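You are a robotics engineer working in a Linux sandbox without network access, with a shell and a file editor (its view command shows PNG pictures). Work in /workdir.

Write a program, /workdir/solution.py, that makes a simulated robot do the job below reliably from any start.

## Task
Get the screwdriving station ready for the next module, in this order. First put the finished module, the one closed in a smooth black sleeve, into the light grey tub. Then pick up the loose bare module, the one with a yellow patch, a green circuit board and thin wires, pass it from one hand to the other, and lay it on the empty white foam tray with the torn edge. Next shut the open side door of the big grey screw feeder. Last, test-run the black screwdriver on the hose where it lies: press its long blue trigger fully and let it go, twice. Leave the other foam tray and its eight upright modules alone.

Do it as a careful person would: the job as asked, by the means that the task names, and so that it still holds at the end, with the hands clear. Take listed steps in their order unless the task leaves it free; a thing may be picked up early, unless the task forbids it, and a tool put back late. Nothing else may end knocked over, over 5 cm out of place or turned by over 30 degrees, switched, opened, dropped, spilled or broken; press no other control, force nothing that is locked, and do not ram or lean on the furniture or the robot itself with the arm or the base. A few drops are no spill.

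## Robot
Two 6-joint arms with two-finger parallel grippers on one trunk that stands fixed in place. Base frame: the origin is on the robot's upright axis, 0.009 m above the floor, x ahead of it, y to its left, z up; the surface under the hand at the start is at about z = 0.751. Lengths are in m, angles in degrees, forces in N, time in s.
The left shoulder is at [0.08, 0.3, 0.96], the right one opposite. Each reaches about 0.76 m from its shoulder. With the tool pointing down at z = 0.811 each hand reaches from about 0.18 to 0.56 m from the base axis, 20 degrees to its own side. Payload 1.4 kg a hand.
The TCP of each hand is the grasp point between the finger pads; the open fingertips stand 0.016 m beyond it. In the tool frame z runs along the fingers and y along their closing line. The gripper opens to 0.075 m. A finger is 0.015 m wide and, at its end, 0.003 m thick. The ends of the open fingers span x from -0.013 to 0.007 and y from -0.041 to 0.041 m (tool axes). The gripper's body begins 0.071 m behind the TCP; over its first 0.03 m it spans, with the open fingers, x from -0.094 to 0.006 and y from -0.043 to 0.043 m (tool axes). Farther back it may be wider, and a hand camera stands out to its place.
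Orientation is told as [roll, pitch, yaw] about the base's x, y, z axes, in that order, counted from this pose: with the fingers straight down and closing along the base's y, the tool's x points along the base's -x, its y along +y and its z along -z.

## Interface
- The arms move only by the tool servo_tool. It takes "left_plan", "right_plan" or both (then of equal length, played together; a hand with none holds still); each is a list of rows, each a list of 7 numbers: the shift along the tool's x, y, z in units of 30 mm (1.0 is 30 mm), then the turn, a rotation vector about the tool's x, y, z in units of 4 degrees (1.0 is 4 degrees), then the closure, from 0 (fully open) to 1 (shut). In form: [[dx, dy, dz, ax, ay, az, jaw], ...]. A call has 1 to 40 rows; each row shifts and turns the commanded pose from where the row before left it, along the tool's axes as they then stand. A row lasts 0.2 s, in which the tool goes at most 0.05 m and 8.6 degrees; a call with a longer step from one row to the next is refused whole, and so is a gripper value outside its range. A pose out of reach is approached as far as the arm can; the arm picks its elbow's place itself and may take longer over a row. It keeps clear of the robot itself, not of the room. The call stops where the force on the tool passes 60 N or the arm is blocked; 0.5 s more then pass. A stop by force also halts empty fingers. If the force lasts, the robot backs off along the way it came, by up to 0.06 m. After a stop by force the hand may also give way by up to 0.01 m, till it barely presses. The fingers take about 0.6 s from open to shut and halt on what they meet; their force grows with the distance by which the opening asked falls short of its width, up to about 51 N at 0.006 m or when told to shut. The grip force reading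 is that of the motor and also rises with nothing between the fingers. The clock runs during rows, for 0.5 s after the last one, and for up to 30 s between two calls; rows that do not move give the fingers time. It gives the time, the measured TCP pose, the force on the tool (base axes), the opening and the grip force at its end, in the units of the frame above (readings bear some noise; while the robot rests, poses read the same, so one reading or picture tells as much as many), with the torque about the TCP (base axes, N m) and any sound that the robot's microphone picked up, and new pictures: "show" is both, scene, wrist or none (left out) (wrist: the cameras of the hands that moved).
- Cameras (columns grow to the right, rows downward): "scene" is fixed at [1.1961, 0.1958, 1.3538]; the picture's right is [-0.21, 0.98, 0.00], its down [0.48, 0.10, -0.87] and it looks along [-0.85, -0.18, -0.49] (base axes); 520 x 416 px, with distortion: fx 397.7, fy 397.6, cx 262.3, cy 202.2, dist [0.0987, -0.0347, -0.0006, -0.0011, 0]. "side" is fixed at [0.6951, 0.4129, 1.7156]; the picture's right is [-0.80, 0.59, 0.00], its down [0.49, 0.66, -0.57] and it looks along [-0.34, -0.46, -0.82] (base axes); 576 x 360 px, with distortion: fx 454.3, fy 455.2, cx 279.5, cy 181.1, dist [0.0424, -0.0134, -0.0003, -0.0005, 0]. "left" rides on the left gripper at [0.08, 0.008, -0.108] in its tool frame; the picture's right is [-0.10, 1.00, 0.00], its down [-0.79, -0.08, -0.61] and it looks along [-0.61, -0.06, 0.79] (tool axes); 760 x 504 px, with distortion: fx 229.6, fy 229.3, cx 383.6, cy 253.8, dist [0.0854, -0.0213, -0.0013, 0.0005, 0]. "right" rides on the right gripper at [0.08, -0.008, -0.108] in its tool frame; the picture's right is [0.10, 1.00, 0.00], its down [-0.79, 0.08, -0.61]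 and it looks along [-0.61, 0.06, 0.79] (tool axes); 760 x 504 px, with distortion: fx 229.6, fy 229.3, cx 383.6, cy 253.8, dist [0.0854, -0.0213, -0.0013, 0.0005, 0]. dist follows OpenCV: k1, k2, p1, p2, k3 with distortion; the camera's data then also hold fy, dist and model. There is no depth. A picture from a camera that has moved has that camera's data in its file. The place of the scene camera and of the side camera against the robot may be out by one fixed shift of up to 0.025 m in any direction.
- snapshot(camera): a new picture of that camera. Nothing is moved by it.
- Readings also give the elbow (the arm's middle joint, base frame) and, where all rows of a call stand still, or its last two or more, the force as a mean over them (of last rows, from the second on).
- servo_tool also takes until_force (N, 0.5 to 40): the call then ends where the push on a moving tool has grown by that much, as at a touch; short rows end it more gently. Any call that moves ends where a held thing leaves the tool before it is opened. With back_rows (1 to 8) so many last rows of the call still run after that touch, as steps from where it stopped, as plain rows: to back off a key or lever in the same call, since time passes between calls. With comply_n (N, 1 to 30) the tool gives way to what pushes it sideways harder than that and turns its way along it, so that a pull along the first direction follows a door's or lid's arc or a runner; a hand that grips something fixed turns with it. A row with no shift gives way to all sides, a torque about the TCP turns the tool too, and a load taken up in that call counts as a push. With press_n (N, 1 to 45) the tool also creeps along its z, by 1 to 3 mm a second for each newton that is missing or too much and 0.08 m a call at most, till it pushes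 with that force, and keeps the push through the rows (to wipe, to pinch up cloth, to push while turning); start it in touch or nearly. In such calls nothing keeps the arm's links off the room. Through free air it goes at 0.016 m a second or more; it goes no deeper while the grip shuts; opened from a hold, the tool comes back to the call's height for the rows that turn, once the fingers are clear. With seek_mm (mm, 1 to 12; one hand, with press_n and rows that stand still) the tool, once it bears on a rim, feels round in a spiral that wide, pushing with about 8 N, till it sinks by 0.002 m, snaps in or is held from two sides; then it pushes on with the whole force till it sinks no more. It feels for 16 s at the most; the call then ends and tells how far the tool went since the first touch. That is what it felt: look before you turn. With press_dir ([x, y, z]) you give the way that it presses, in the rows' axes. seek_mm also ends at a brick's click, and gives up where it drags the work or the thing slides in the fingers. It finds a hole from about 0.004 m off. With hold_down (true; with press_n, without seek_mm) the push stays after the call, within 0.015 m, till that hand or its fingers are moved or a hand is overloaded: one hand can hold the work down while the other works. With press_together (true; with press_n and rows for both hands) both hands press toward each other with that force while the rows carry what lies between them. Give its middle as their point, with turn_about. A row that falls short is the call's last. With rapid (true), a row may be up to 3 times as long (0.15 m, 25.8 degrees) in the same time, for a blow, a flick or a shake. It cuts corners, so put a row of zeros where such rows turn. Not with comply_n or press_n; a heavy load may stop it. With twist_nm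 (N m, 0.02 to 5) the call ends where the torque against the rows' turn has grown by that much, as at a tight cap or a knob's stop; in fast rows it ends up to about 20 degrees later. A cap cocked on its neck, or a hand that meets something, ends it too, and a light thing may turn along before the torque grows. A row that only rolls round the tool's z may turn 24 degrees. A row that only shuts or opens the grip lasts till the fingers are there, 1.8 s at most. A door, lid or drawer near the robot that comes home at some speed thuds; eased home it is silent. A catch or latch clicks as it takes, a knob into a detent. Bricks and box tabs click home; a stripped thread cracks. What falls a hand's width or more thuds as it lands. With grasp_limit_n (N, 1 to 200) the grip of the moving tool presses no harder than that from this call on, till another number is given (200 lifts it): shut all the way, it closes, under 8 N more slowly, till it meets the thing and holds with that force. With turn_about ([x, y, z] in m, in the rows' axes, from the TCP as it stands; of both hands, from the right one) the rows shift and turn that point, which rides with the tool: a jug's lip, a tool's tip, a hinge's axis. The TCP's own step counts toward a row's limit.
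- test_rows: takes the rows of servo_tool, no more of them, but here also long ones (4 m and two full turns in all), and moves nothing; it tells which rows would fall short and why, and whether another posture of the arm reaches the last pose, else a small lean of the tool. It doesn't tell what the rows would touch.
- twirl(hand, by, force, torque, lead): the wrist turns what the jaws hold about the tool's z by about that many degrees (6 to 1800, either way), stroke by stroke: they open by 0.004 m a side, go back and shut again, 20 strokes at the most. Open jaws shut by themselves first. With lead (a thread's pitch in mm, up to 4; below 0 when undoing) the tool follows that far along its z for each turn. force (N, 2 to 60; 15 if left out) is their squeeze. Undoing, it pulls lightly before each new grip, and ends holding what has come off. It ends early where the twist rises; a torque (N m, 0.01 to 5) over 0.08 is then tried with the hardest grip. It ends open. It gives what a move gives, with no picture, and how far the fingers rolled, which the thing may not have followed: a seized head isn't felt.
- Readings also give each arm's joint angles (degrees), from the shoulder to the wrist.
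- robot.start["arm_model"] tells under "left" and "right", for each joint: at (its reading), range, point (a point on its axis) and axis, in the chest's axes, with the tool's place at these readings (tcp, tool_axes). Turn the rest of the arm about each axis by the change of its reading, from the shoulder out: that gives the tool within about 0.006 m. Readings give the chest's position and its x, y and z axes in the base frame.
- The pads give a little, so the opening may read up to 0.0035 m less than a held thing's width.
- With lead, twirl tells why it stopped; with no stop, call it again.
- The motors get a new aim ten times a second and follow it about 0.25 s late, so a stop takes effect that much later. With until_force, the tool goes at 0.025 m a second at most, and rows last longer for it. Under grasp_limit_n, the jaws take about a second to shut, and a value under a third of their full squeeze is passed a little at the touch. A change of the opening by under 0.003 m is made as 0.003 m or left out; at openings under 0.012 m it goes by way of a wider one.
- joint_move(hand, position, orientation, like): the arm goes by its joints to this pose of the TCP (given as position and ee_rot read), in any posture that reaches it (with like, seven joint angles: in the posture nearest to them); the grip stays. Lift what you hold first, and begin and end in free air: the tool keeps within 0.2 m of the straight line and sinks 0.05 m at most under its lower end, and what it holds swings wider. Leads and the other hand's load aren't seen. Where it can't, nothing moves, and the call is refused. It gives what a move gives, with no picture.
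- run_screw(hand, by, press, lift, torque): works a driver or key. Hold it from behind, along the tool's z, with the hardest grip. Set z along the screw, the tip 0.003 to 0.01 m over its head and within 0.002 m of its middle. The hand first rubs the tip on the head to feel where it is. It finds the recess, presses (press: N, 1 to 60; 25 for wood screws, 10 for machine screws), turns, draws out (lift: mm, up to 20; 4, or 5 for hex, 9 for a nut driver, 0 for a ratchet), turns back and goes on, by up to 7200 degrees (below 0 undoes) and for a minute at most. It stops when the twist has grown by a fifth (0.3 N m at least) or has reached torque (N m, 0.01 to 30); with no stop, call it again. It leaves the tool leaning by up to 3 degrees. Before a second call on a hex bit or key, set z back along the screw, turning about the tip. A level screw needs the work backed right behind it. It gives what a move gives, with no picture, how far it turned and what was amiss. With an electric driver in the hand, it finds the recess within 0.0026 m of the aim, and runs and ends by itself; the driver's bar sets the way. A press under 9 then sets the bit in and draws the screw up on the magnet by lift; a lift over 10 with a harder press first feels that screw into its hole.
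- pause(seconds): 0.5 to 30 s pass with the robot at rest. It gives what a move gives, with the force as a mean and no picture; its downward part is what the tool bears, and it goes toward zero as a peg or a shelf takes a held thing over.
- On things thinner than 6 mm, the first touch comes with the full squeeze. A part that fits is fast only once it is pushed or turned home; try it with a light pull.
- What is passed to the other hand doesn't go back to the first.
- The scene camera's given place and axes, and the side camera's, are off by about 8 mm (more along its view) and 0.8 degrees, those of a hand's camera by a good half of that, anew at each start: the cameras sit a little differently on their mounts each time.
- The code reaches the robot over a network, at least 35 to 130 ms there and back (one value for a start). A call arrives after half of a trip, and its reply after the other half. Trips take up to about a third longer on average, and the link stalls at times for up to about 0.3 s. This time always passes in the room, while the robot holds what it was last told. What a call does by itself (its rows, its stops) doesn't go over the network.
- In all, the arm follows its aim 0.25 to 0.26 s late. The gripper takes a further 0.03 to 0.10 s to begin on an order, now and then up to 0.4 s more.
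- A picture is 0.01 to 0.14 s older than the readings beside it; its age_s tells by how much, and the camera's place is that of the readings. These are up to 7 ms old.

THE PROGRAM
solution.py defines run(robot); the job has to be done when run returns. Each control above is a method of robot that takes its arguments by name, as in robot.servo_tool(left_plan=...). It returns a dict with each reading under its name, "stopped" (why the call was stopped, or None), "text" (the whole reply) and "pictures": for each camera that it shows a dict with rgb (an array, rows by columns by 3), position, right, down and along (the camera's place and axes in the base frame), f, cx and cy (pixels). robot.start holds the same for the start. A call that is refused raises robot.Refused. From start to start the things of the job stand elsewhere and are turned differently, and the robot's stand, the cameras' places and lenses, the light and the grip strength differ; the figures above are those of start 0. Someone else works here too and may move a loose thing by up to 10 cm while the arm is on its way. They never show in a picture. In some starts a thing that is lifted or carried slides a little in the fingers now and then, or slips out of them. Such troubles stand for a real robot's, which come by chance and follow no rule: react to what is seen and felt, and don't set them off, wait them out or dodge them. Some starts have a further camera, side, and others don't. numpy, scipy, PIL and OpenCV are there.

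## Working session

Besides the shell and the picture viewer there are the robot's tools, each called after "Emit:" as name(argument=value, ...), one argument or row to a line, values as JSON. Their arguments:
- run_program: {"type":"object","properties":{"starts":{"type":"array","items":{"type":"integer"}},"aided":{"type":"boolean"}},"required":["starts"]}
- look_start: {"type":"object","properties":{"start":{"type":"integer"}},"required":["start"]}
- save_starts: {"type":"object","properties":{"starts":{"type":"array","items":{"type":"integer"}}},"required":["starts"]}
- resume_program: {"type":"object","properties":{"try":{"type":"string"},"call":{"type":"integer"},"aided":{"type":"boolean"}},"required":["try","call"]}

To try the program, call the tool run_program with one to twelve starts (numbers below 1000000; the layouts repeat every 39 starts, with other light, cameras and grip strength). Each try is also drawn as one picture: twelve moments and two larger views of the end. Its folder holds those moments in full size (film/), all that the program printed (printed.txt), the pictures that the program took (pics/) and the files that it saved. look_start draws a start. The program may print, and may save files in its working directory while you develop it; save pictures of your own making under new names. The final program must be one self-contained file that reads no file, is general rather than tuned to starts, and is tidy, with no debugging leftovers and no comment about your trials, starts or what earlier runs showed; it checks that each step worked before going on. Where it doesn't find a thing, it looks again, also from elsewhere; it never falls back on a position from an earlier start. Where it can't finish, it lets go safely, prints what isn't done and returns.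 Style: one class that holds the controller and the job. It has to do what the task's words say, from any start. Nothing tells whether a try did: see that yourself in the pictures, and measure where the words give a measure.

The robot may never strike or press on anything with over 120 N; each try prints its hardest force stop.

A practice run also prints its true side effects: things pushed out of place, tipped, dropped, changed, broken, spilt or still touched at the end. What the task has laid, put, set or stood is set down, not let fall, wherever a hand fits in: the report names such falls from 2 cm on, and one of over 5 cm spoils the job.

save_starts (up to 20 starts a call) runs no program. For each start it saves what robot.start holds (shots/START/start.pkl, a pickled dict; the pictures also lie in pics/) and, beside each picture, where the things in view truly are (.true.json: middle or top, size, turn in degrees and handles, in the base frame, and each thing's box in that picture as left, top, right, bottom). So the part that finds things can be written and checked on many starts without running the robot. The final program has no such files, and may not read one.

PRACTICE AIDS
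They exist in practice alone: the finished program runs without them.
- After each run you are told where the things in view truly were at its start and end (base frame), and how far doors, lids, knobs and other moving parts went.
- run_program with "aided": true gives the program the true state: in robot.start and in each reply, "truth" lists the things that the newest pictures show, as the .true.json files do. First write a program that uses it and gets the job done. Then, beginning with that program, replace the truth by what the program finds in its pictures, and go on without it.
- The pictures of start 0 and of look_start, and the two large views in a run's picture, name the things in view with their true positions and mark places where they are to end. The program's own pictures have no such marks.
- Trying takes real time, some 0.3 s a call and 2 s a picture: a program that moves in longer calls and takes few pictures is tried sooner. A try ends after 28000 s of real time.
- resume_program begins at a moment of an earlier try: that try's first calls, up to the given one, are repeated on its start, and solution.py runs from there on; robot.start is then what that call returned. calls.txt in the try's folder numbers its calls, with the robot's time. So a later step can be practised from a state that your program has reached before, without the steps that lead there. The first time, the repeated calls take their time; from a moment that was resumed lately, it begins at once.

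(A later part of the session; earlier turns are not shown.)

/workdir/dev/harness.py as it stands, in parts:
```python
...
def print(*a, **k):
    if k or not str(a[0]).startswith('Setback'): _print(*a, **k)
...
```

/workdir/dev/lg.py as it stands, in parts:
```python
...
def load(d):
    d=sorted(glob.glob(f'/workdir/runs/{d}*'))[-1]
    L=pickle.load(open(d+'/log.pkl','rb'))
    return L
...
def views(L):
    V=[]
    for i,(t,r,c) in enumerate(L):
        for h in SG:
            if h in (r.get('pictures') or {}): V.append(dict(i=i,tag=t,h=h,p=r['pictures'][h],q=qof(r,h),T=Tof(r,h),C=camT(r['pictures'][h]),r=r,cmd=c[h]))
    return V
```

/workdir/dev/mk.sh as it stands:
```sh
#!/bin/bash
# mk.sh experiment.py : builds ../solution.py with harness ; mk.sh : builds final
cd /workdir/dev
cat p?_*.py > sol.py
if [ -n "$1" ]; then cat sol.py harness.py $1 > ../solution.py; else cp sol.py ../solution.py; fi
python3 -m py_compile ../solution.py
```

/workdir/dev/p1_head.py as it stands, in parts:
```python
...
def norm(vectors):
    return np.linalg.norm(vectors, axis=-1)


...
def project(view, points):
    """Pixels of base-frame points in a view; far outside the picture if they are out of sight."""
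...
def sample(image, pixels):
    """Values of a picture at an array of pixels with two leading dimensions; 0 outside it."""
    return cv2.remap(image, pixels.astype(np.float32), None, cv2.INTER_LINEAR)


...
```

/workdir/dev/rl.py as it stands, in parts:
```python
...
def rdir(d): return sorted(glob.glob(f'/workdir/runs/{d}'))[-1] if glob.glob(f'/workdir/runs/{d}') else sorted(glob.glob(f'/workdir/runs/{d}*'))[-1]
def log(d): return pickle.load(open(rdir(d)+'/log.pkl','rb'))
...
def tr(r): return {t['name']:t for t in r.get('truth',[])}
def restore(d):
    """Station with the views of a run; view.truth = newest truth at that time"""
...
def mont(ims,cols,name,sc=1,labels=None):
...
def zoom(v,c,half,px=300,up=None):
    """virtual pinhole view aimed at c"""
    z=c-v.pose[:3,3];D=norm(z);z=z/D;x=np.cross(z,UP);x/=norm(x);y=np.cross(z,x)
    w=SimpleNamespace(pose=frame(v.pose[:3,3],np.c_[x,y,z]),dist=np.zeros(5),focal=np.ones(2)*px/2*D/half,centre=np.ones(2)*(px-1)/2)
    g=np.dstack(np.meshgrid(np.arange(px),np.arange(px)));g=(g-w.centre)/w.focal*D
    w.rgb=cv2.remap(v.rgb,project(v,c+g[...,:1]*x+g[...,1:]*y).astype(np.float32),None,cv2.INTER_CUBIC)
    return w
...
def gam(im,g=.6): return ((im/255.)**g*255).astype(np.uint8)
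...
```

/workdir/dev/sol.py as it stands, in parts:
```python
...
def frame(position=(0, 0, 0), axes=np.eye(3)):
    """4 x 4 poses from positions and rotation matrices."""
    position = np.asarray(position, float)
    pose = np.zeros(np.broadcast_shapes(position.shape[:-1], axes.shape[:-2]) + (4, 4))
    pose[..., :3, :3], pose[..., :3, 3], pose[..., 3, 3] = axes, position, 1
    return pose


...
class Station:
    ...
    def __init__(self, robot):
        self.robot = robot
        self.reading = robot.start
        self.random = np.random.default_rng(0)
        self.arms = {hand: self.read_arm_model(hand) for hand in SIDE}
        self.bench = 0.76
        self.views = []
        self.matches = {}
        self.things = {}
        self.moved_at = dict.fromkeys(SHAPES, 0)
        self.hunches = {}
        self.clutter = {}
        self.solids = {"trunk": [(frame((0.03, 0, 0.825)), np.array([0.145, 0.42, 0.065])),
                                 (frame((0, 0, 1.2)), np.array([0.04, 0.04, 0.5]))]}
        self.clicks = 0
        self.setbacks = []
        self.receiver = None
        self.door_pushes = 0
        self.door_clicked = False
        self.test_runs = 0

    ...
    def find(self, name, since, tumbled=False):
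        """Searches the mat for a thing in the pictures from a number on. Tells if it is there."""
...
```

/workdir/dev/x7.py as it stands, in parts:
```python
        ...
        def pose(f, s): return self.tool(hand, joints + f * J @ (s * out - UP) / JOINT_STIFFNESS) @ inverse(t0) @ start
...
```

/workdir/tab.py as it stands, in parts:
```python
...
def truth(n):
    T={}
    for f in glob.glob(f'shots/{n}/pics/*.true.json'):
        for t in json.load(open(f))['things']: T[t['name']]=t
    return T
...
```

View /workdir/runs/030_start247/film.png

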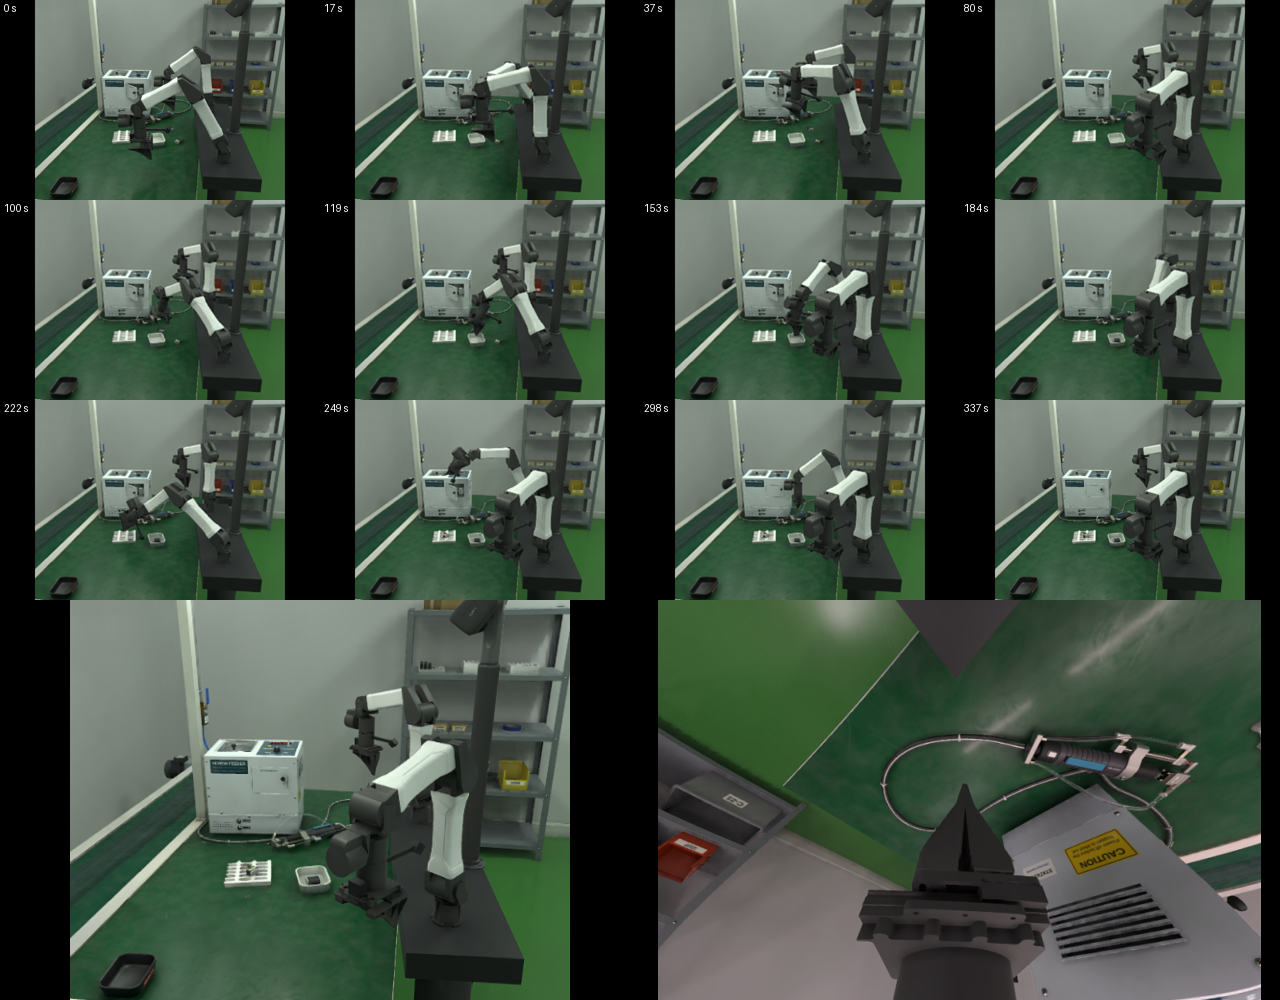

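```bash
cd /workdir/dev && cat rl.py | head -60; python3 - <<'E'
from rl import *
L=pickle.load(open('/workdir/runs/030_start247/log.pkl','rb'))
last=None
for i,(n,r,kw,st) in enumerate(L):
    t=tr(r)
    s=(len(t)>0)
    if 'separator door' in t:
        d=t['separator door']; v={k:d[k] for k in d if k not in('centre','size','name','box','boxes')}
        if str(v)[:100]!=last: print(i,str(v)[:160]); last=str(v)[:100]
print([ (i,len(tr(r))) for i,(n,r,kw,st) in enumerate(L) if r.get('pictures')])
for i,(n,r,kw,st) in enumerate(L):
    if 'heard' in r.get('text',''): print(i,[l for l in r['text'].splitlines() if 'heard' in l], st[-4:])
E
```

```text
import pickle,glob,sys,os
from sol import *
np.set_printoptions(precision=4,suppress=True,linewidth=200)
def rdir(d): return sorted(glob.glob(f'/workdir/runs/{d}'))[-1] if glob.glob(f'/workdir/runs/{d}') else sorted(glob.glob(f'/workdir/runs/{d}*'))[-1]
def log(d): return pickle.load(open(rdir(d)+'/log.pkl','rb'))
def dec(r):
    r=dict(r)
    if r.get('pictures'): r['pictures']={k:{**p,'rgb':np.ascontiguousarray(cv2.imdecode(p['rgb'],1)[:,:,::-1])} for k,p in r['pictures'].items()}
    return r
def tr(r): return {t['name']:t for t in r.get('truth',[])}
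def restore(d):
    """Station with the views of a run; view.truth = newest truth at that time"""
    L=log(d);S=pickle.load(open(rdir(d)+'/state.pkl','rb'))
    st=Station(SimpleNamespace(start=dec(L[0][1]),Refused=KeyError));st.L=L
    st.arms,st.bench,st.things,st.solids,st.matches=S['arms'],S['bench'],S['things'],S['solids'],S['matches']
    T={};k=0
    for i,(n,r,kw,_) in enumerate(L):
        T.update(tr(r))
        if n=='snapshot' and kw['camera'] in SIDE and k<len(S['views']):
            v=SimpleNamespace(**S['views'][k]);k+=1;v.rgb=dec(r)['pictures'][kw['camera']]['rgb'];H,W=v.rgb.shape[:2]
            for m in('free','mat'): setattr(v,m,np.unpackbits(getattr(v,m))[:H*W].reshape(H,W))
            v.evidence=None;v.truth=dict(T);v.call=i;st.views.append(v)
    st.truth=T
    return st
def mont(ims,cols,name,sc=1,labels=None):
    ims=[cv2.resize(i,None,fx=sc,fy=sc,interpolation=cv2.INTER_CUBIC if sc>1 else cv2.INTER_AREA) for i in ims]
    H=max(i.shape[0] for i in ims);W=max(i.shape[1] for i in ims)
    out=np.zeros((H*((len(ims)+cols-1)//cols),W*cols,3),np.uint8)
    for k,i in enumerate(ims):
        if i.ndim==2: i=np.dstack([i]*3)
        i=np.ascontiguousarray(i)
        if labels is not None: cv2.putText(i,str(labels[k]),(3,14),0,0.45,(255,255,0),1,cv2.LINE_AA)
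        out[k//cols*H:k//cols*H+i.shape[0],k%cols*W:k%cols*W+i.shape[1]]=i
    cv2.imwrite('/workdir/v/'+name+'.png',out[:,:,::-1])
def zoom(v,c,half,px=300,up=None):
    """virtual pinhole view aimed at c"""
    z=c-v.pose[:3,3];D=norm(z);z=z/D;x=np.cross(z,UP);x/=norm(x);y=np.cross(z,x)
    w=SimpleNamespace(pose=frame(v.pose[:3,3],np.c_[x,y,z]),dist=np.zeros(5),focal=np.ones(2)*px/2*D/half,centre=np.ones(2)*(px-1)/2)
    g=np.dstack(np.meshgrid(np.arange(px),np.arange(px)));g=(g-w.centre)/w.focal*D
    w.rgb=cv2.remap(v.rgb,project(v,c+g[...,:1]*x+g[...,1:]*y).astype(np.float32),None,cv2.INTER_CUBIC)
    return w
def drawbox(im,v,pose,lo,hi,col=(255,0,255)):
    P=moved(pose,np.array(list(product(*zip(lo,hi)))))
    for a in range(8):
        for b in (1,2,4):
            if not a&b: cv2.polylines(im,[(project(v,np.linspace(P[a],P[a|b],12))*16).astype(np.int32)],False,col,1,cv2.LINE_AA,4)
def tpose(t): return frame(t['centre'],turn(2,np.radians(t['yaw'])))
def gam(im,g=.6): return ((im/255.)**g*255).astype(np.uint8)
def ortho(V,pose,ax,at,rx,ry,res,tick=.01,g=.6):
    a,b=np.meshgrid(np.arange(rx[0],rx[1],res),np.arange(ry[1],ry[0],-res))
    P=np.zeros(a.shape+(3,));o=[k for k in range(3) if k!=ax];P[...,o[0]]=a;P[...,o[1]]=b;P[...,ax]=at
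    P=P@pose[:3,:3].T+pose[:3,3];S=0;W=1e-6
    for v in V:
        p=project(v,P).astype(np.float32);w=cv2.remap(v.free.astype(np.float32),p,None,1)[...,None]
        S=S+w*cv2.remap(v.rgb,p,None,cv2.INTER_CUBIC);W=W+w
    im=gam(S/W,g);ov=im.copy()
    for x in np.arange(np.ceil(rx[0]/tick),rx[1]/tick):
        u=int((x*tick-rx[0])/res);cv2.line(ov,(u,0),(u,9999),(0,255,255));cv2.putText(im,'%d'%round(x*tick*1000),(u-8,10),0,.35,(255,255,0));cv2.putText(ov,'%d'%round(x*tick*1000),(u-8,10),0,.35,(255,255,0))
    for y in np.arange(np.ceil(ry[0]/tick),ry[1]/tick):
        u=int((ry[1]-y*tick)/res);cv2.line(ov,(0,u),(9999,u),(0,255,255));cv2.putText(im,'%d'%round(y*tick*1000),(0,u),0,.35,(255,255,0));cv2.putText(ov,'%d'%round(y*tick*1000),(0,u),0,.35,(255,255,0))
0 {'handles': [[0.573, -0.268, 0.985]], 'moves': 'turns', 'axis': [0.0, 0.0, -1.0], 'pivot': [0.64, -0.354, 0.925], 'now': 45.4, 'shut_open': [0.0, 110.0]}
[(0, 16), (6, 16), (8, 16), (10, 14), (12, 12), (14, 11), (16, 9), (18, 11), (21, 16), (23, 16), (25, 16), (27, 16), (29, 16), (31, 16), (33, 16), (37, 13), (40, 16), (42, 16), (44, 16), (46, 16), (57, 16), (59, 15), (62, 16), (72, 13), (77, 0), (79, 0), (81, 0), (92, 0), (94, 0), (96, 0), (100, 0), (109, 0), (114, 0), (116, 0), (119, 0), (121, 0), (129, 0), (132, 0), (134, 0), (137, 0)]
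126 ['heard: click'] ['shut_door', 'follow', 'send', 'servo_tool']
145 ['heard: click'] ['test_screwdriver', 'press', 'send', 'servo_tool']
156 ['heard: click'] ['test_screwdriver', 'press', 'send', 'servo_tool']
```

```bash
cd /workdir/dev; sed -n '/FAULT/,$p' ../runs/030_start320/say.txt | cut -c1-150 | head -40; python3 - <<'E'
from rl import *
ims=[];lab=[]
for run,a in (('030_start320',25),('030_start453',26)):
    st=restore(run)
    c=np.array(st.views[a+3].truth['electronics module']['centre']);print(c,st.views[a+3].truth['electronics module'], st.bench)
    n=0
    for k in range(a,min(a+14,len(st.views))):
        v=st.views[k]
        if sample(v.free,project(v,c[None])[None]).mean()>.5 and n<8:
            ims.append(gam(zoom(v,c,.06,240).rgb,.7));lab.append(f'{k} d{norm(c-v.pose[:3,3]):.2f}');n+=1
mont(ims,4,'o',labels=lab)
E
sed -n '1,140p' p1_head.py
```

```text
  !! FAULT at 88 8 18
  !! the bare module is not in the left hand None
[88 v25 t180] locate bare module
   in holder bare module 0.4843293595525236
   faces [0.54 0.66 0.78 0.72 0.72]
   faces [0.57 0.58 0.7  0.64 0.59]
   faces [0.43 0.52 0.68 0.58 0.57]
   faces [0. 0. 0. 0. 0.]
   faces [0. 0. 0. 0. 0.]
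   in holder bare module 0.481896564449849
   faces [0.5  0.66 0.74 0.68 0.78]
   faces [0.52 0.55 0.68 0.6  0.59]
   faces [0.47 0.43 0.66 0.52 0.59]
   faces [0.53 0.51 0.63 0.55 0.6 ]
   faces [0.52 0.67 0.75 0.63 0.66]
   in holder bare module 0.43097622471846286
   faces [0.52 0.66 0.78 0.68 0.79]
   faces [0.5  0.49 0.67 0.55 0.56]
   faces [0.47 0.43 0.66 0.53 0.59]
   faces [0.54 0.54 0.63 0.55 0.6 ]
   faces [0.52 0.53 0.75 0.63 0.66]
   in holder bare module 0.4732462847926717
   faces [0.55 0.65 0.77 0.66 0.8 ]
   faces [0.49 0.51 0.65 0.55 0.56]
   faces [0.46 0.42 0.64 0.5  0.59]
   faces [0.53 0.49 0.61 0.54 0.58]
   faces [0.49 0.43 0.65 0.51 0.58]
   in holder bare module 0.48150549619693955
   faces [0.5  0.62 0.75 0.66 0.78]
   faces [0.41 0.42 0.61 0.5  0.48]
   faces [0.33 0.38 0.6  0.47 0.52]
   faces [0.39 0.43 0.55 0.53 0.49]
   faces [0.48 0.42 0.59 0.46 0.59]
   in holder bare module 0.5619127218496678
   faces [0.52 0.62 0.75 0.66 0.77]
   faces [0.41 0.42 0.62 0.5  0.48]
   faces [0.32 0.38 0.6  0.48 0.52]
   faces [0.4  0.43 0.55 0.53 0.5 ]
   faces [0.48 0.42 0.59 0.48 0.59]
   in holder bare module 0.5622072724279668
[0.489 0.008 0.798] {'name': 'electronics module', 'centre': [0.489, 0.008, 0.798], 'size': [0.062, 0.035, 0.018], 'yaw': -18.0, 'tilt': 90, 'foot_top_z': [0.766, 0.829]} 0.7637149994323247
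[ 0.629 -0.012  0.781] {'name': 'electronics module', 'centre': [0.629, -0.012, 0.781], 'size': [0.062, 0.035, 0.018], 'yaw': -45.0, 'tilt': 36, 'foot_top_z': [0.763, 0.798]} 0.766356197964351
"""Gets the screwdriving station ready for the next module.

The arms first calibrate themselves: the hand cameras' pictures are matched on the mottled bench
mat, which gives the joints' true offsets, the cameras' mounts and the bench's height. Things are
then found by fitting simple shapes to the pictures, and every move is checked against them.
Lengths are in m and angles in radians unless a name or comment says degrees.
"""
import zlib
from functools import lru_cache
from itertools import product
from types import SimpleNamespace

import cv2
import numpy as np
from scipy.spatial.transform import Rotation

SIDE = {"left": 1, "right": -1}
OTHER = {"left": "right", "right": "left"}
FINGERS_DOWN = np.diag([-1.0, 1.0, -1.0])
UP = np.array([0.0, 0.0, 1.0])
FULL_OPENING = 0.075
JOINT_FRICTION = np.radians([0.25, 0.5, 0.38, 0.22, 0.3, 0.25])
BACKLASH = np.radians([0.12, 0.04, 0.02, 0, 0.07, 0.04])
JOINT_STIFFNESS = np.array([80, 80, 80, 10, 10, 10])
HARDEST_PUSH = 45
LONGEST_LAG = 4.7
HEADINGS = np.radians(np.arange(0, 360, 10))
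SKEWS = np.radians([0, -8, 8, -16, 16, -24, 24])
HOVER = 0.046
REACH = 0.79
WORKPLACE_RADIUS = 0.68
HOSE_REACH = 0.35

# The bench is mapped on a grid of this pitch.
PITCH = 0.002
GRID = np.dstack(np.meshgrid(np.arange(0.04, 0.94, PITCH), np.arange(-0.56, 0.78, PITCH)))

# One finger's outline near its tip as its own camera sees it (tool frame, y from the pad).
FINGER_OUTLINE = np.array([[6.5, 9.3, -14.4], [6.5, 6.2, -0.5], [6.5, 2.8, 15.6], [6.2, 0, 15.4],
                           [-3.7, 0, 15.6], [-21.8, 0, -6.3]]) / 1000
FINGERTIP = np.array([0.0065, 0.0015, 0.016])
APEX = FINGERTIP * (1, 0, 1)
TIP_MIDDLE, TIP_HALF = np.array([[0.0015, 0, 0.016], [0.005, 0.003, 0]])
PAD = np.array([0, 0, 0.009])


def turn(axis, angle):
    """Rotation matrices about a coordinate axis (0, 1, 2); the angle may be an array."""
    angle = np.asarray(angle, float)
    i, j = (axis + 1) % 3, (axis + 2) % 3
    matrix = np.zeros(angle.shape + (3, 3))
    matrix[..., axis, axis] = 1
    matrix[..., i, i] = matrix[..., j, j] = np.cos(angle)
    matrix[..., j, i] = np.sin(angle)
    matrix[..., i, j] = -np.sin(angle)
    return matrix


def frame(position=(0, 0, 0), axes=np.eye(3)):
    """4 x 4 poses from positions and rotation matrices."""
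    position = np.asarray(position, float)
    pose = np.zeros(np.broadcast_shapes(position.shape[:-1], axes.shape[:-2]) + (4, 4))
    pose[..., :3, :3], pose[..., :3, 3], pose[..., 3, 3] = axes, position, 1
    return pose


def from_vector(vector):
    return frame(vector[..., :3], Rotation.from_rotvec(vector[..., 3:]).as_matrix())


def to_vector(pose):
    angles = Rotation.from_matrix(pose[..., :3, :3]).as_rotvec()
    return np.concatenate([pose[..., :3, 3], angles], -1)


def inverse(pose):
    return np.linalg.inv(pose)


def moved(pose, points):
    """Points given in the frame of a pose (or of several), in its parent frame."""
    return np.asarray(points) @ np.swapaxes(pose[..., :3, :3], -1, -2) + pose[..., None, :3, 3]


def norm(vectors):
    return np.linalg.norm(vectors, axis=-1)


def rows_between(start, goal):
    """How far poses are apart, in the longest steps that a plain row of the robot may make."""
    change = to_vector(inverse(start) @ goal)
    return np.maximum(norm(change[..., :3]) / 0.048, norm(change[..., 3:]) / 0.145)


def bearing(vector):
    return np.arctan2(vector[..., 1], vector[..., 0])


def aim(heading, tilt, roll=0.0):
    """Tool axes with the fingers tilted from straight down toward a heading."""
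    return turn(2, heading) @ turn(1, -np.asarray(tilt)) @ turn(2, roll) @ FINGERS_DOWN


def combinations(*ranges):
    """All combinations of the ranges' values, one array for each range."""
    return [values.ravel() for values in np.meshgrid(*ranges, indexing="ij")]


def masked_blur(image, mask, sigma):
    blurred = cv2.GaussianBlur(image * mask, (0, 0), sigma)
    return blurred / (cv2.GaussianBlur(mask, (0, 0), sigma) + 1e-4)


def surroundings(image, mask):
    """Around each pixel, the mean of a picture where the mask is set."""
    value, weight = (cv2.resize(part, None, fx=0.125, fy=0.125, interpolation=cv2.INTER_AREA)
                     for part in (image * mask, mask))
    overall = (value.sum() + 0.4) / (weight.sum() + 1)
    value, weight = (cv2.GaussianBlur(part, (0, 0), 2.5) for part in (value, weight))
    return cv2.resize((value + 0.02 * overall) / (weight + 0.02), image.shape[::-1])


def peak(score):
    """A score picture's highest value and its place to a part of a pixel; None at the rim."""
    _, best, _, (u, v) = cv2.minMaxLoc(score)
    if not (0 < u < score.shape[1] - 1 and 0 < v < score.shape[0] - 1):
        return best, None
    before = np.array([score[v, u - 1], score[v - 1, u]])
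    after = np.array([score[v, u + 1], score[v + 1, u]])
    return best, (u, v) + 0.5 * (before - after) / (before + after - 2 * best - 1e-9)


def project(view, points):
    """Pixels of base-frame points in a view; far outside the picture if they are out of sight."""
    local = (np.asarray(points) - view.pose[:3, 3]) @ view.pose[:3, :3]
    depth = np.maximum(local[..., 2], 1e-3)
    x, y = local[..., 0] / depth, local[..., 1] / depth
    k1, k2, p1, p2, k3 = view.dist
    r2 = np.minimum(x * x + y * y, 4.2)
    gain, near = 1 + r2 * (k1 + r2 * (k2 + r2 * k3)), r2 < 4.2
```

View /workdir/v/o.png

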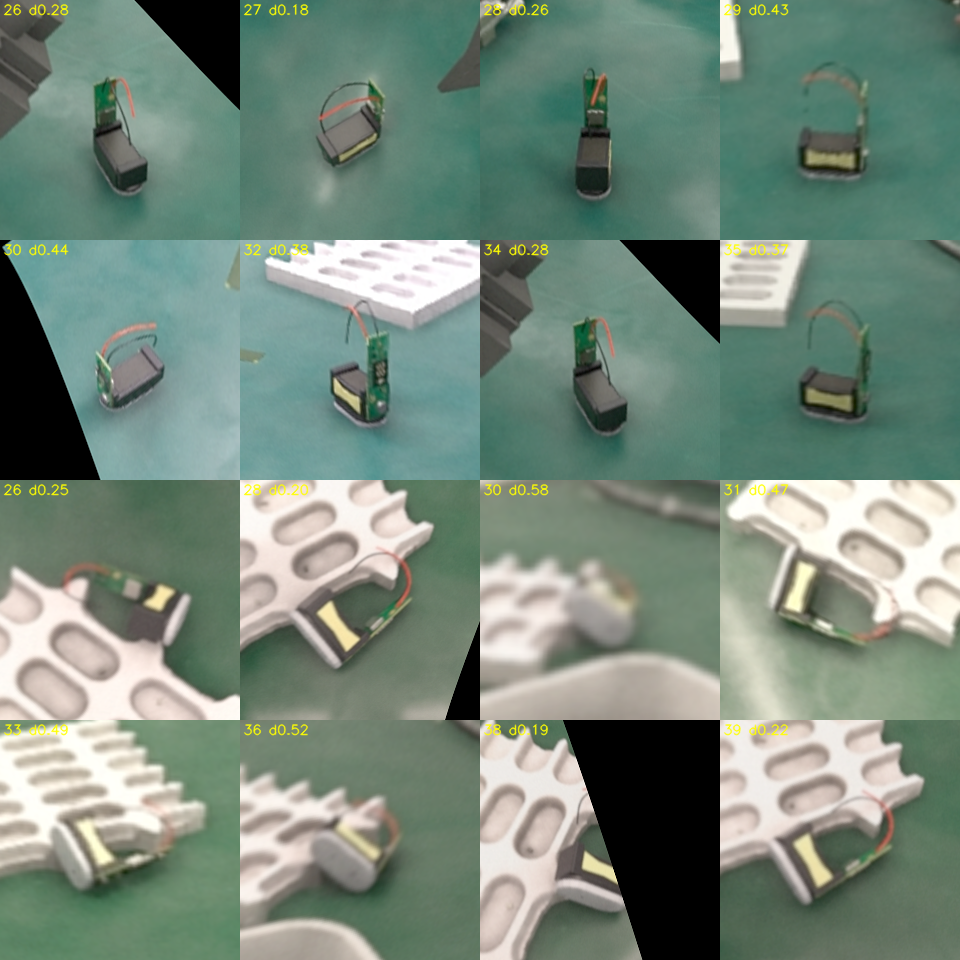

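```bash
cd /workdir/dev && sed -n '140,320p' p1_head.py
```

```text
    gain, near = 1 + r2 * (k1 + r2 * (k2 + r2 * k3)), r2 < 4.2
    u = x * gain + near * (2 * p1 * x * y + p2 * (r2 + 2 * x * x))
    v = y * gain + near * (2 * p2 * x * y + p1 * (r2 + 2 * y * y))
    return np.clip(np.stack([u, v], -1) * view.focal + view.centre, -2e4, 2e4)


def rays(view, pixels):
    """Unit rays through pixels, in the camera's frame."""
    flat = (np.asarray(pixels, float).reshape(-1, 1, 2) - view.centre) / view.focal
    flat = cv2.undistortPointsIter(flat, np.eye(3), view.dist, None, None, (3, 30, 1e-7))[:, 0]
    ray = np.c_[flat, np.ones(len(flat))]
    return ray / norm(ray)[:, None]


def unproject(view, pixels, height):
    """Where the rays through pixels meet a level plane."""
    ray = rays(view, pixels) @ view.pose[:3, :3].T
    reach = (height - view.pose[2, 3]) / np.minimum(ray[:, 2:], -1e-3)
    return view.pose[:3, 3] + ray * reach


def sample(image, pixels):
    """Values of a picture at an array of pixels with two leading dimensions; 0 outside it."""
    return cv2.remap(image, pixels.astype(np.float32), None, cv2.INTER_LINEAR)


def packed(image):
    """A picture of values from -1 to 1 in little memory."""
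    return zlib.compress((100 * np.clip(image, -1, 1)).astype(np.int8).tobytes(), 1), image.shape


@lru_cache(maxsize=40)
def unpacked(data, shape):
    """A packed picture again, in hundredths."""
    return np.frombuffer(zlib.decompress(data), np.int8).reshape(shape).astype(np.int16)


def block(low, high, pose=np.eye(4)):
    """A box between two corners (mm) in the frame of a pose, as its own pose and half its size."""
    low, high = np.array([low, high]) / 1000
    return pose @ frame((low + high) / 2), (high - low) / 2


def skin(colour, low, high, faces, rounding=(0, 0, 0), weight=1.0, steps=7, least=-1.0):
    """Points on faces (x low, X high, ...) of a rounded box in mm, with their area vectors.

    A thing only counts as found where the evidence of this part's colour is over least.
    """
    low, high, rounding = np.array([low, high, rounding]) / 1000
    counts = np.ceil(steps * np.sqrt((high - low) / (high - low).max())).astype(int) + 1
    points, areas = [], []
    for face in faces:
        axis = "xyz".index(face.lower())
        i, j = (axis + 1) % 3, (axis + 2) % 3
        mesh = np.full((counts[j], counts[i], 3), (high if face.isupper() else low)[axis])
        mesh[..., i], mesh[..., j] = np.meshgrid(np.linspace(low[i], high[i], counts[i]),
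                                                 np.linspace(low[j], high[j], counts[j]))
        core = np.clip(mesh, low + rounding, high - rounding)
        out = (mesh - core) / np.maximum(rounding, 1e-9)
        mesh = core + rounding * out / np.maximum(norm(out), 1)[..., None]
        a, b, c, d = mesh[:-1, :-1], mesh[:-1, 1:], mesh[1:, 1:], mesh[1:, :-1]
        points.append((a + b + c + d).reshape(-1, 3) / 4)
        areas.append(np.cross(c - a, d - b).reshape(-1, 3) * (0.5 if face.isupper() else -0.5))
    return SimpleNamespace(colour=colour, points=np.vstack(points),
                           areas=weight * np.vstack(areas), least=least)


def mat_around(pose, level, radius, slope):
    """A ring of bare mat around a thing, in its frame. The points face outward by the slope,
    so that those behind the thing don't count."""
    outward = turn(2, np.linspace(0, 2 * np.pi, 60, endpoint=False))[:, :, 0]
    points = moved(inverse(pose), np.r_[pose[:2, 3], level] + radius * outward)
    return SimpleNamespace(colour="mat", points=points, areas=(UP + slope * outward) @ pose[:3, :3])


def mat_beside(box, face):
    """Bare mat right beside a box (mm) that lies turned onto a face, in the box's frame."""
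    low, high = np.sort(np.array(box) @ face.T, 0) + np.outer((-1, 1), (4, 4, 0))
    rim = skin("mat", low, (*high[:2], low[2] + 1), "xXyY", weight=8, steps=12)
    areas = 2.5 * rim.areas + np.outer(norm(rim.areas), UP)
    return SimpleNamespace(colour="mat", points=rim.points @ face, areas=areas @ face)


# The things, each in its own frame and in mm: how it looks, the boxes that it fills, the mark by
# which it is first spotted (colour, place, radius) and the ring of mat around it (radius, slope).
# A module's origin is its middle, with the grey cap toward -x. The feeder's is the foot of the
# front corner beside the door, and the screwdriver's lies under the trigger, nose toward +x.
SHAPES = {
    "sleeved module": SimpleNamespace(
        parts=[skin("dark", (-15.5, -15.5, -7.5), (19, 15.5, 7.5), "XyYzZ", (0, 7, 7), least=0.25),
               skin("light", (-19, -16.7, -8.5), (-15.5, 16.7, 8.5), "xyYzZ", (0, 8, 8), 1.5)],
        boxes=[((-19, -16.5, -8.3), (19, 16.5, 8.3))],
        mark=("solid", (0, 0, 4), 18), ring=(34, 1.2)),
    "bare module": SimpleNamespace(
        parts=[skin("cream", (-22.5, -11.5, 7.5), (-14.5, 13, 7.5), "Z", weight=2.5, least=0.1),
               skin("light", (-31, -16, -8.7), (-27.5, 17.5, 8.7), "xyYzZ", (0, 8, 8)),
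               skin("dark", (-27.5, -14.5, -7.5), (-12, 16.5, 7.5), "XYz", (0, 3, 3)),
               skin("dark", (-27.5, -13, 7.5), (-23, 15, 7.5), "Z")],
        boxes=[((-31, -17, -8.7), (-10, 17.5, 8.7)), ((-10, -17, -7.5), (20, -13, 7))],
        mark=("solid", (-21, 0, 4), 14), ring=(44, 0.8)),
    "tub": SimpleNamespace(
        parts=[skin("light", (-63, -46, 35), (63, 46, 35), "Z", (20, 20, 0), steps=18, least=0.6),
               skin("light", (-60, -43, 0), (60, 43, 35), "xXyY", (18, 18, 0), 0.5)],
        boxes=[((-66, -48, 0), (66, -37, 37)), ((-66, 37, 0), (66, 48, 37)),
               ((-66, -48, 0), (-52, 48, 37)), ((52, -48, 0), (66, 48, 37))],
        mark=("light", (0, 0, 30), 55), ring=(80, 2.5)),
    "tray": SimpleNamespace(
        parts=[skin("light", (-66, -69, 0), (66, 69, 14), "xXyYZ", steps=14, least=0.6),
               skin("slotted", (-50, -50, 14), (50, 50, 14), "Z", steps=9, least=0)],
        boxes=[((-70, -70, 0), (70, 70, 14))],
        mark=("light", (0, 0, 14), 70), ring=None),
    "screwdriver": SimpleNamespace(
        parts=[skin("blue", (-32.5, -6, 44), (32.5, 6, 44), "Z", weight=8, steps=18, least=0.2),
               skin("dark", (-80, -18, 3), (66, 18, 39), "yY", (0, 18, 18), least=0.1),
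               skin("solid", (90, -16, 5), (140, 16, 37), "yYZ", (0, 16, 16), 1.5),
               skin("light", (-90, -23, 0), (-83, 23, 38), "xZ", weight=0.5),
               skin("light", (-66, -4, 41), (-54, 4, 41), "Z", weight=3, steps=4),
               skin("light", (70, -12, 40), (87, 30, 40), "Z", weight=2)],
        boxes=[((-95, -26, 0), (40, 30, 44)), ((20, -24, 0), (208, 56, 46)),
               ((-20, -45, 0), (30, -25, 72)), ((30, -58, 0), (190, -25, 92))],
        mark=("blue", (0, 0, 44), 20), ring=None),
    "feeder": SimpleNamespace(
        parts=[skin("yellow", (3, -113, 117), (3, -31, 163), "x", weight=3, steps=12, least=0.3),
               skin("navy", (174, 0, 237), (302, 0, 285), "Y", weight=2, steps=20),
               skin("solid", (3, -228, 20), (318, 0, 70), "xY", steps=16, least=0.3),
               skin("not yellow", (3, -125, 117), (3, -113, 163), "x", weight=3),
               skin("not yellow", (3, -31, 117), (3, -19, 163), "x", weight=3),
               skin("not navy", (162, 0, 237), (174, 0, 285), "Y", weight=2),
               skin("not navy", (302, 0, 237), (314, 0, 285), "Y", weight=2),
               skin("not navy", (174, 0, 227), (302, 0, 237), "Y", weight=2, steps=12),
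               skin("not navy", (174, 0, 285), (302, 0, 295), "Y", weight=2, steps=12)],
        boxes=[((-5, -241, 0), (350, 3, 305)), ((10, -230, 300), (350, -30, 335))],
        mark=("yellow", (0, -75, 138), 35), ring=None),
}

# Where each module belongs, and there the floor's height, half its size, and how far from its
# middle a module may be laid.
HOLDERS = {"sleeved module": "tub", "bare module": "tray"}
FLOORS = {"tub": SimpleNamespace(height=0.004, half=np.array([0.044, 0.026]), leeway=0.011),
          "tray": SimpleNamespace(height=0.014, half=np.array([0.054, 0.054]), leeway=0.033)}

# The feeder's door: its hinge on the feeder, and its sweep, leaf and knob about that hinge.
HINGE = frame((0.157, 0.003, 0))
DOOR_SWEEP = ((-124, 0, 164), (0, 124, 262))
DOOR_BOXES = [((-124, -5, 164), (3, -2, 262)), ((-116, -2, 217), (-100, 21, 233))]
KNOB = (-0.107, 0.011, 0.224)

TRIGGER_END = (0.026, 0, 0.044)

# Where the fingers may close on a module: point (mm), closing axis, width (mm) and reluctance.
BY_HEAD = ((-20.5, 0, 0), 1, 34, 0.0)
BY_BOARD = ((4.5, -15.3, 3), 1, 2, 0.0)
GRIPS = {"sleeved module": [((1, 0, 0), 1, 31, 0.0), ((0, -4, 0), 0, 38, 0.8)],
         "bare module": [BY_HEAD, ((-21, 2, 0), 0, 20, 0.3)]}


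def corners(name):
    """The corners of a thing's boxes in its own frame."""
    return np.array([corner for box in SHAPES[name].boxes for corner in product(*zip(*box))]) / 1000


def raised(poses, height=HOVER):
    return frame(UP * height) @ poses


def drawn_back(poses, length):
    return poses @ frame(-UP * length)


def require(condition, setback):
    if not condition:
        raise RuntimeError(setback)
```

```bash
cd /workdir/dev && cat fac.py; cat > t320.py <<'E'
from rl import *
st=restore('030_start320');S=pickle.load(open(rdir('030_start320')+'/state.pkl','rb'))
st.moved_at=S['moved_at'];V=st.views
name='bare module'
st.trace=lambda *a: print('  ',*a)
for n in (27,29,33):
    st.views=V[:n];print(n)
    st.things[name]=frame((0.49,0.0,0.78))
    print(st.find(name,25,True))
E
python3 t320.py
```

```text
from rl import *
for d in sys.argv[1:]:
  for D in sorted(glob.glob(f'/workdir/runs/{d}')):
    if not os.path.exists(D+'/state.pkl'): continue
    st=restore(os.path.basename(D));V=st.views
    for name in HOLDERS:
        G={}
        for k,v in enumerate(V):
            t=v.truth[NAMES[name]];c=np.array(t['centre']);s=v.pose[:3,3]-c;p=project(v,c).astype(int)
            if t['foot_top_z'][0]>tr(st.L[0][1])['pass tub']['foot_top_z'][0]+.002: continue
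            if norm(s)<min(.39,1.7*s[2]) and 30<p[0]<730 and 30<p[1]<480 and v.free[p[1],p[0]]: G.setdefault((*np.round(c,2),t['tilt'],t['yaw']),[]).append((norm(s),k))
        for key,g in G.items():
            if len(g)<2: continue
            vs=[V[k] for _,k in sorted(g)[:2]];t=vs[0].truth[NAMES[name]]
            lv=cv2.GaussianBlur(st.overhead(vs,'solid',.012),(0,0),4);lv[norm(GRID-key[:2])>.035]=-1;spot=GRID.reshape(-1,2)[lv.argmax()]
            o=[];st.trace=lambda *a:o.append(a[1]);f=st.resting_face(name,vs,spot);P=st.fit_lying(name,vs,spot,f)[0]
            print(os.path.basename(D)[1:],name[:4],'tilt',t['tilt'],'yaw',t['yaw'],o[0],'->',np.round(f[2]),round(np.degrees(bearing(P[:3,0]))))
27
   faces [0.55 0.79 0.78 0.8  0.72]
   cand bare module [0.49  0.008] 1.41 0.5 0.63
   faces [0. 0. 0. 0. 0.]
   cand bare module [ 0.532 -0.056] 0.78 0.0 -1.19
   faces [0. 0. 0. 0. 0.]
   cand bare module [ 0.464 -0.03 ] 0.68 0.0 -1.23
   faces [0. 0. 0. 0. 0.]
   cand bare module [0.432 0.078] 0.64 0.0 -1.24
   faces [0. 0. 0. 0. 0.]
   cand bare module [0.51  0.124] 0.64 0.0 -1.24
False
29
   faces [0.52 0.65 0.78 0.65 0.8 ]
   cand bare module [0.492 0.008] 1.48 0.42 0.88
   faces [0.42 0.47 0.6  0.56 0.44]
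   cand bare module [ 0.446 -0.062] 0.92 -0.03 -0.14
   faces [0.53 0.55 0.75 0.63 0.66]
   cand bare module [ 0.616 -0.148] 0.81 0.66 0.31
   faces [0.47 0.43 0.66 0.52 0.59]
   cand bare module [ 0.664 -0.128] 0.77 0.08 0.23
   faces [0. 0. 0. 0. 0.]
   cand bare module [0.482 0.126] 0.76 0.0 -1.2
True
33
   faces [0.55 0.6  0.75 0.61 0.79]
   cand bare module [0.492 0.01 ] 1.45 0.38 0.84
   faces [0.2  0.27 0.38 0.44 0.37]
   cand bare module [ 0.644 -0.138] 0.67 0.48 -0.5
   faces [0.36 0.38 0.58 0.45 0.44]
   cand bare module [ 0.344 -0.364] 0.59 0.47 0.53
   faces [0.55 0.42 0.67 0.48 0.62]
   cand bare module [ 0.482 -0.52 ] 0.58 0.17 0.11
   faces [0.28 0.28 0.41 0.4  0.42]
   cand bare module [0.538 0.124] 0.57 -0.42 -0.3
True
```

```bash
cd /workdir/dev && cat x3.py && ./mk.sh x3.py && python3 -c "
for l in (1,8,10,11,12,19,20,22,29,31): print(l, 1014+39*l+l, (1014+39*l+l)%39)"
```

```text
def main(st, rec):
    def trace(*a):
        if a[0] != 'cand' or a[-1] > .8: say('  ', *a)
    st.trace = trace
    def wrap(name):
        f = getattr(st, name)
        def g(*a, **k):
            say(f'[{len(rec.log) - 1} v{len(st.views)} t{st.reading["clock"]:.0f}]', name, *[x for x in a if isinstance(x, str)])
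            try: return f(*a, **k)
            except RuntimeError as e:
                if not hasattr(e, 'said'): say('  !!', e, st.reading['stopped']); e.said = 1
                raise
        setattr(st, name, g)
    for n in 'locate pick lay_down nudge_toward hand_over shut_door test_screwdriver finish'.split(): wrap(n)
    st.work()
1 1054 1
8 1334 8
10 1414 10
11 1454 11
12 1494 12
19 1774 19
20 1814 20
22 1894 22
29 2174 29
31 2254 31
```

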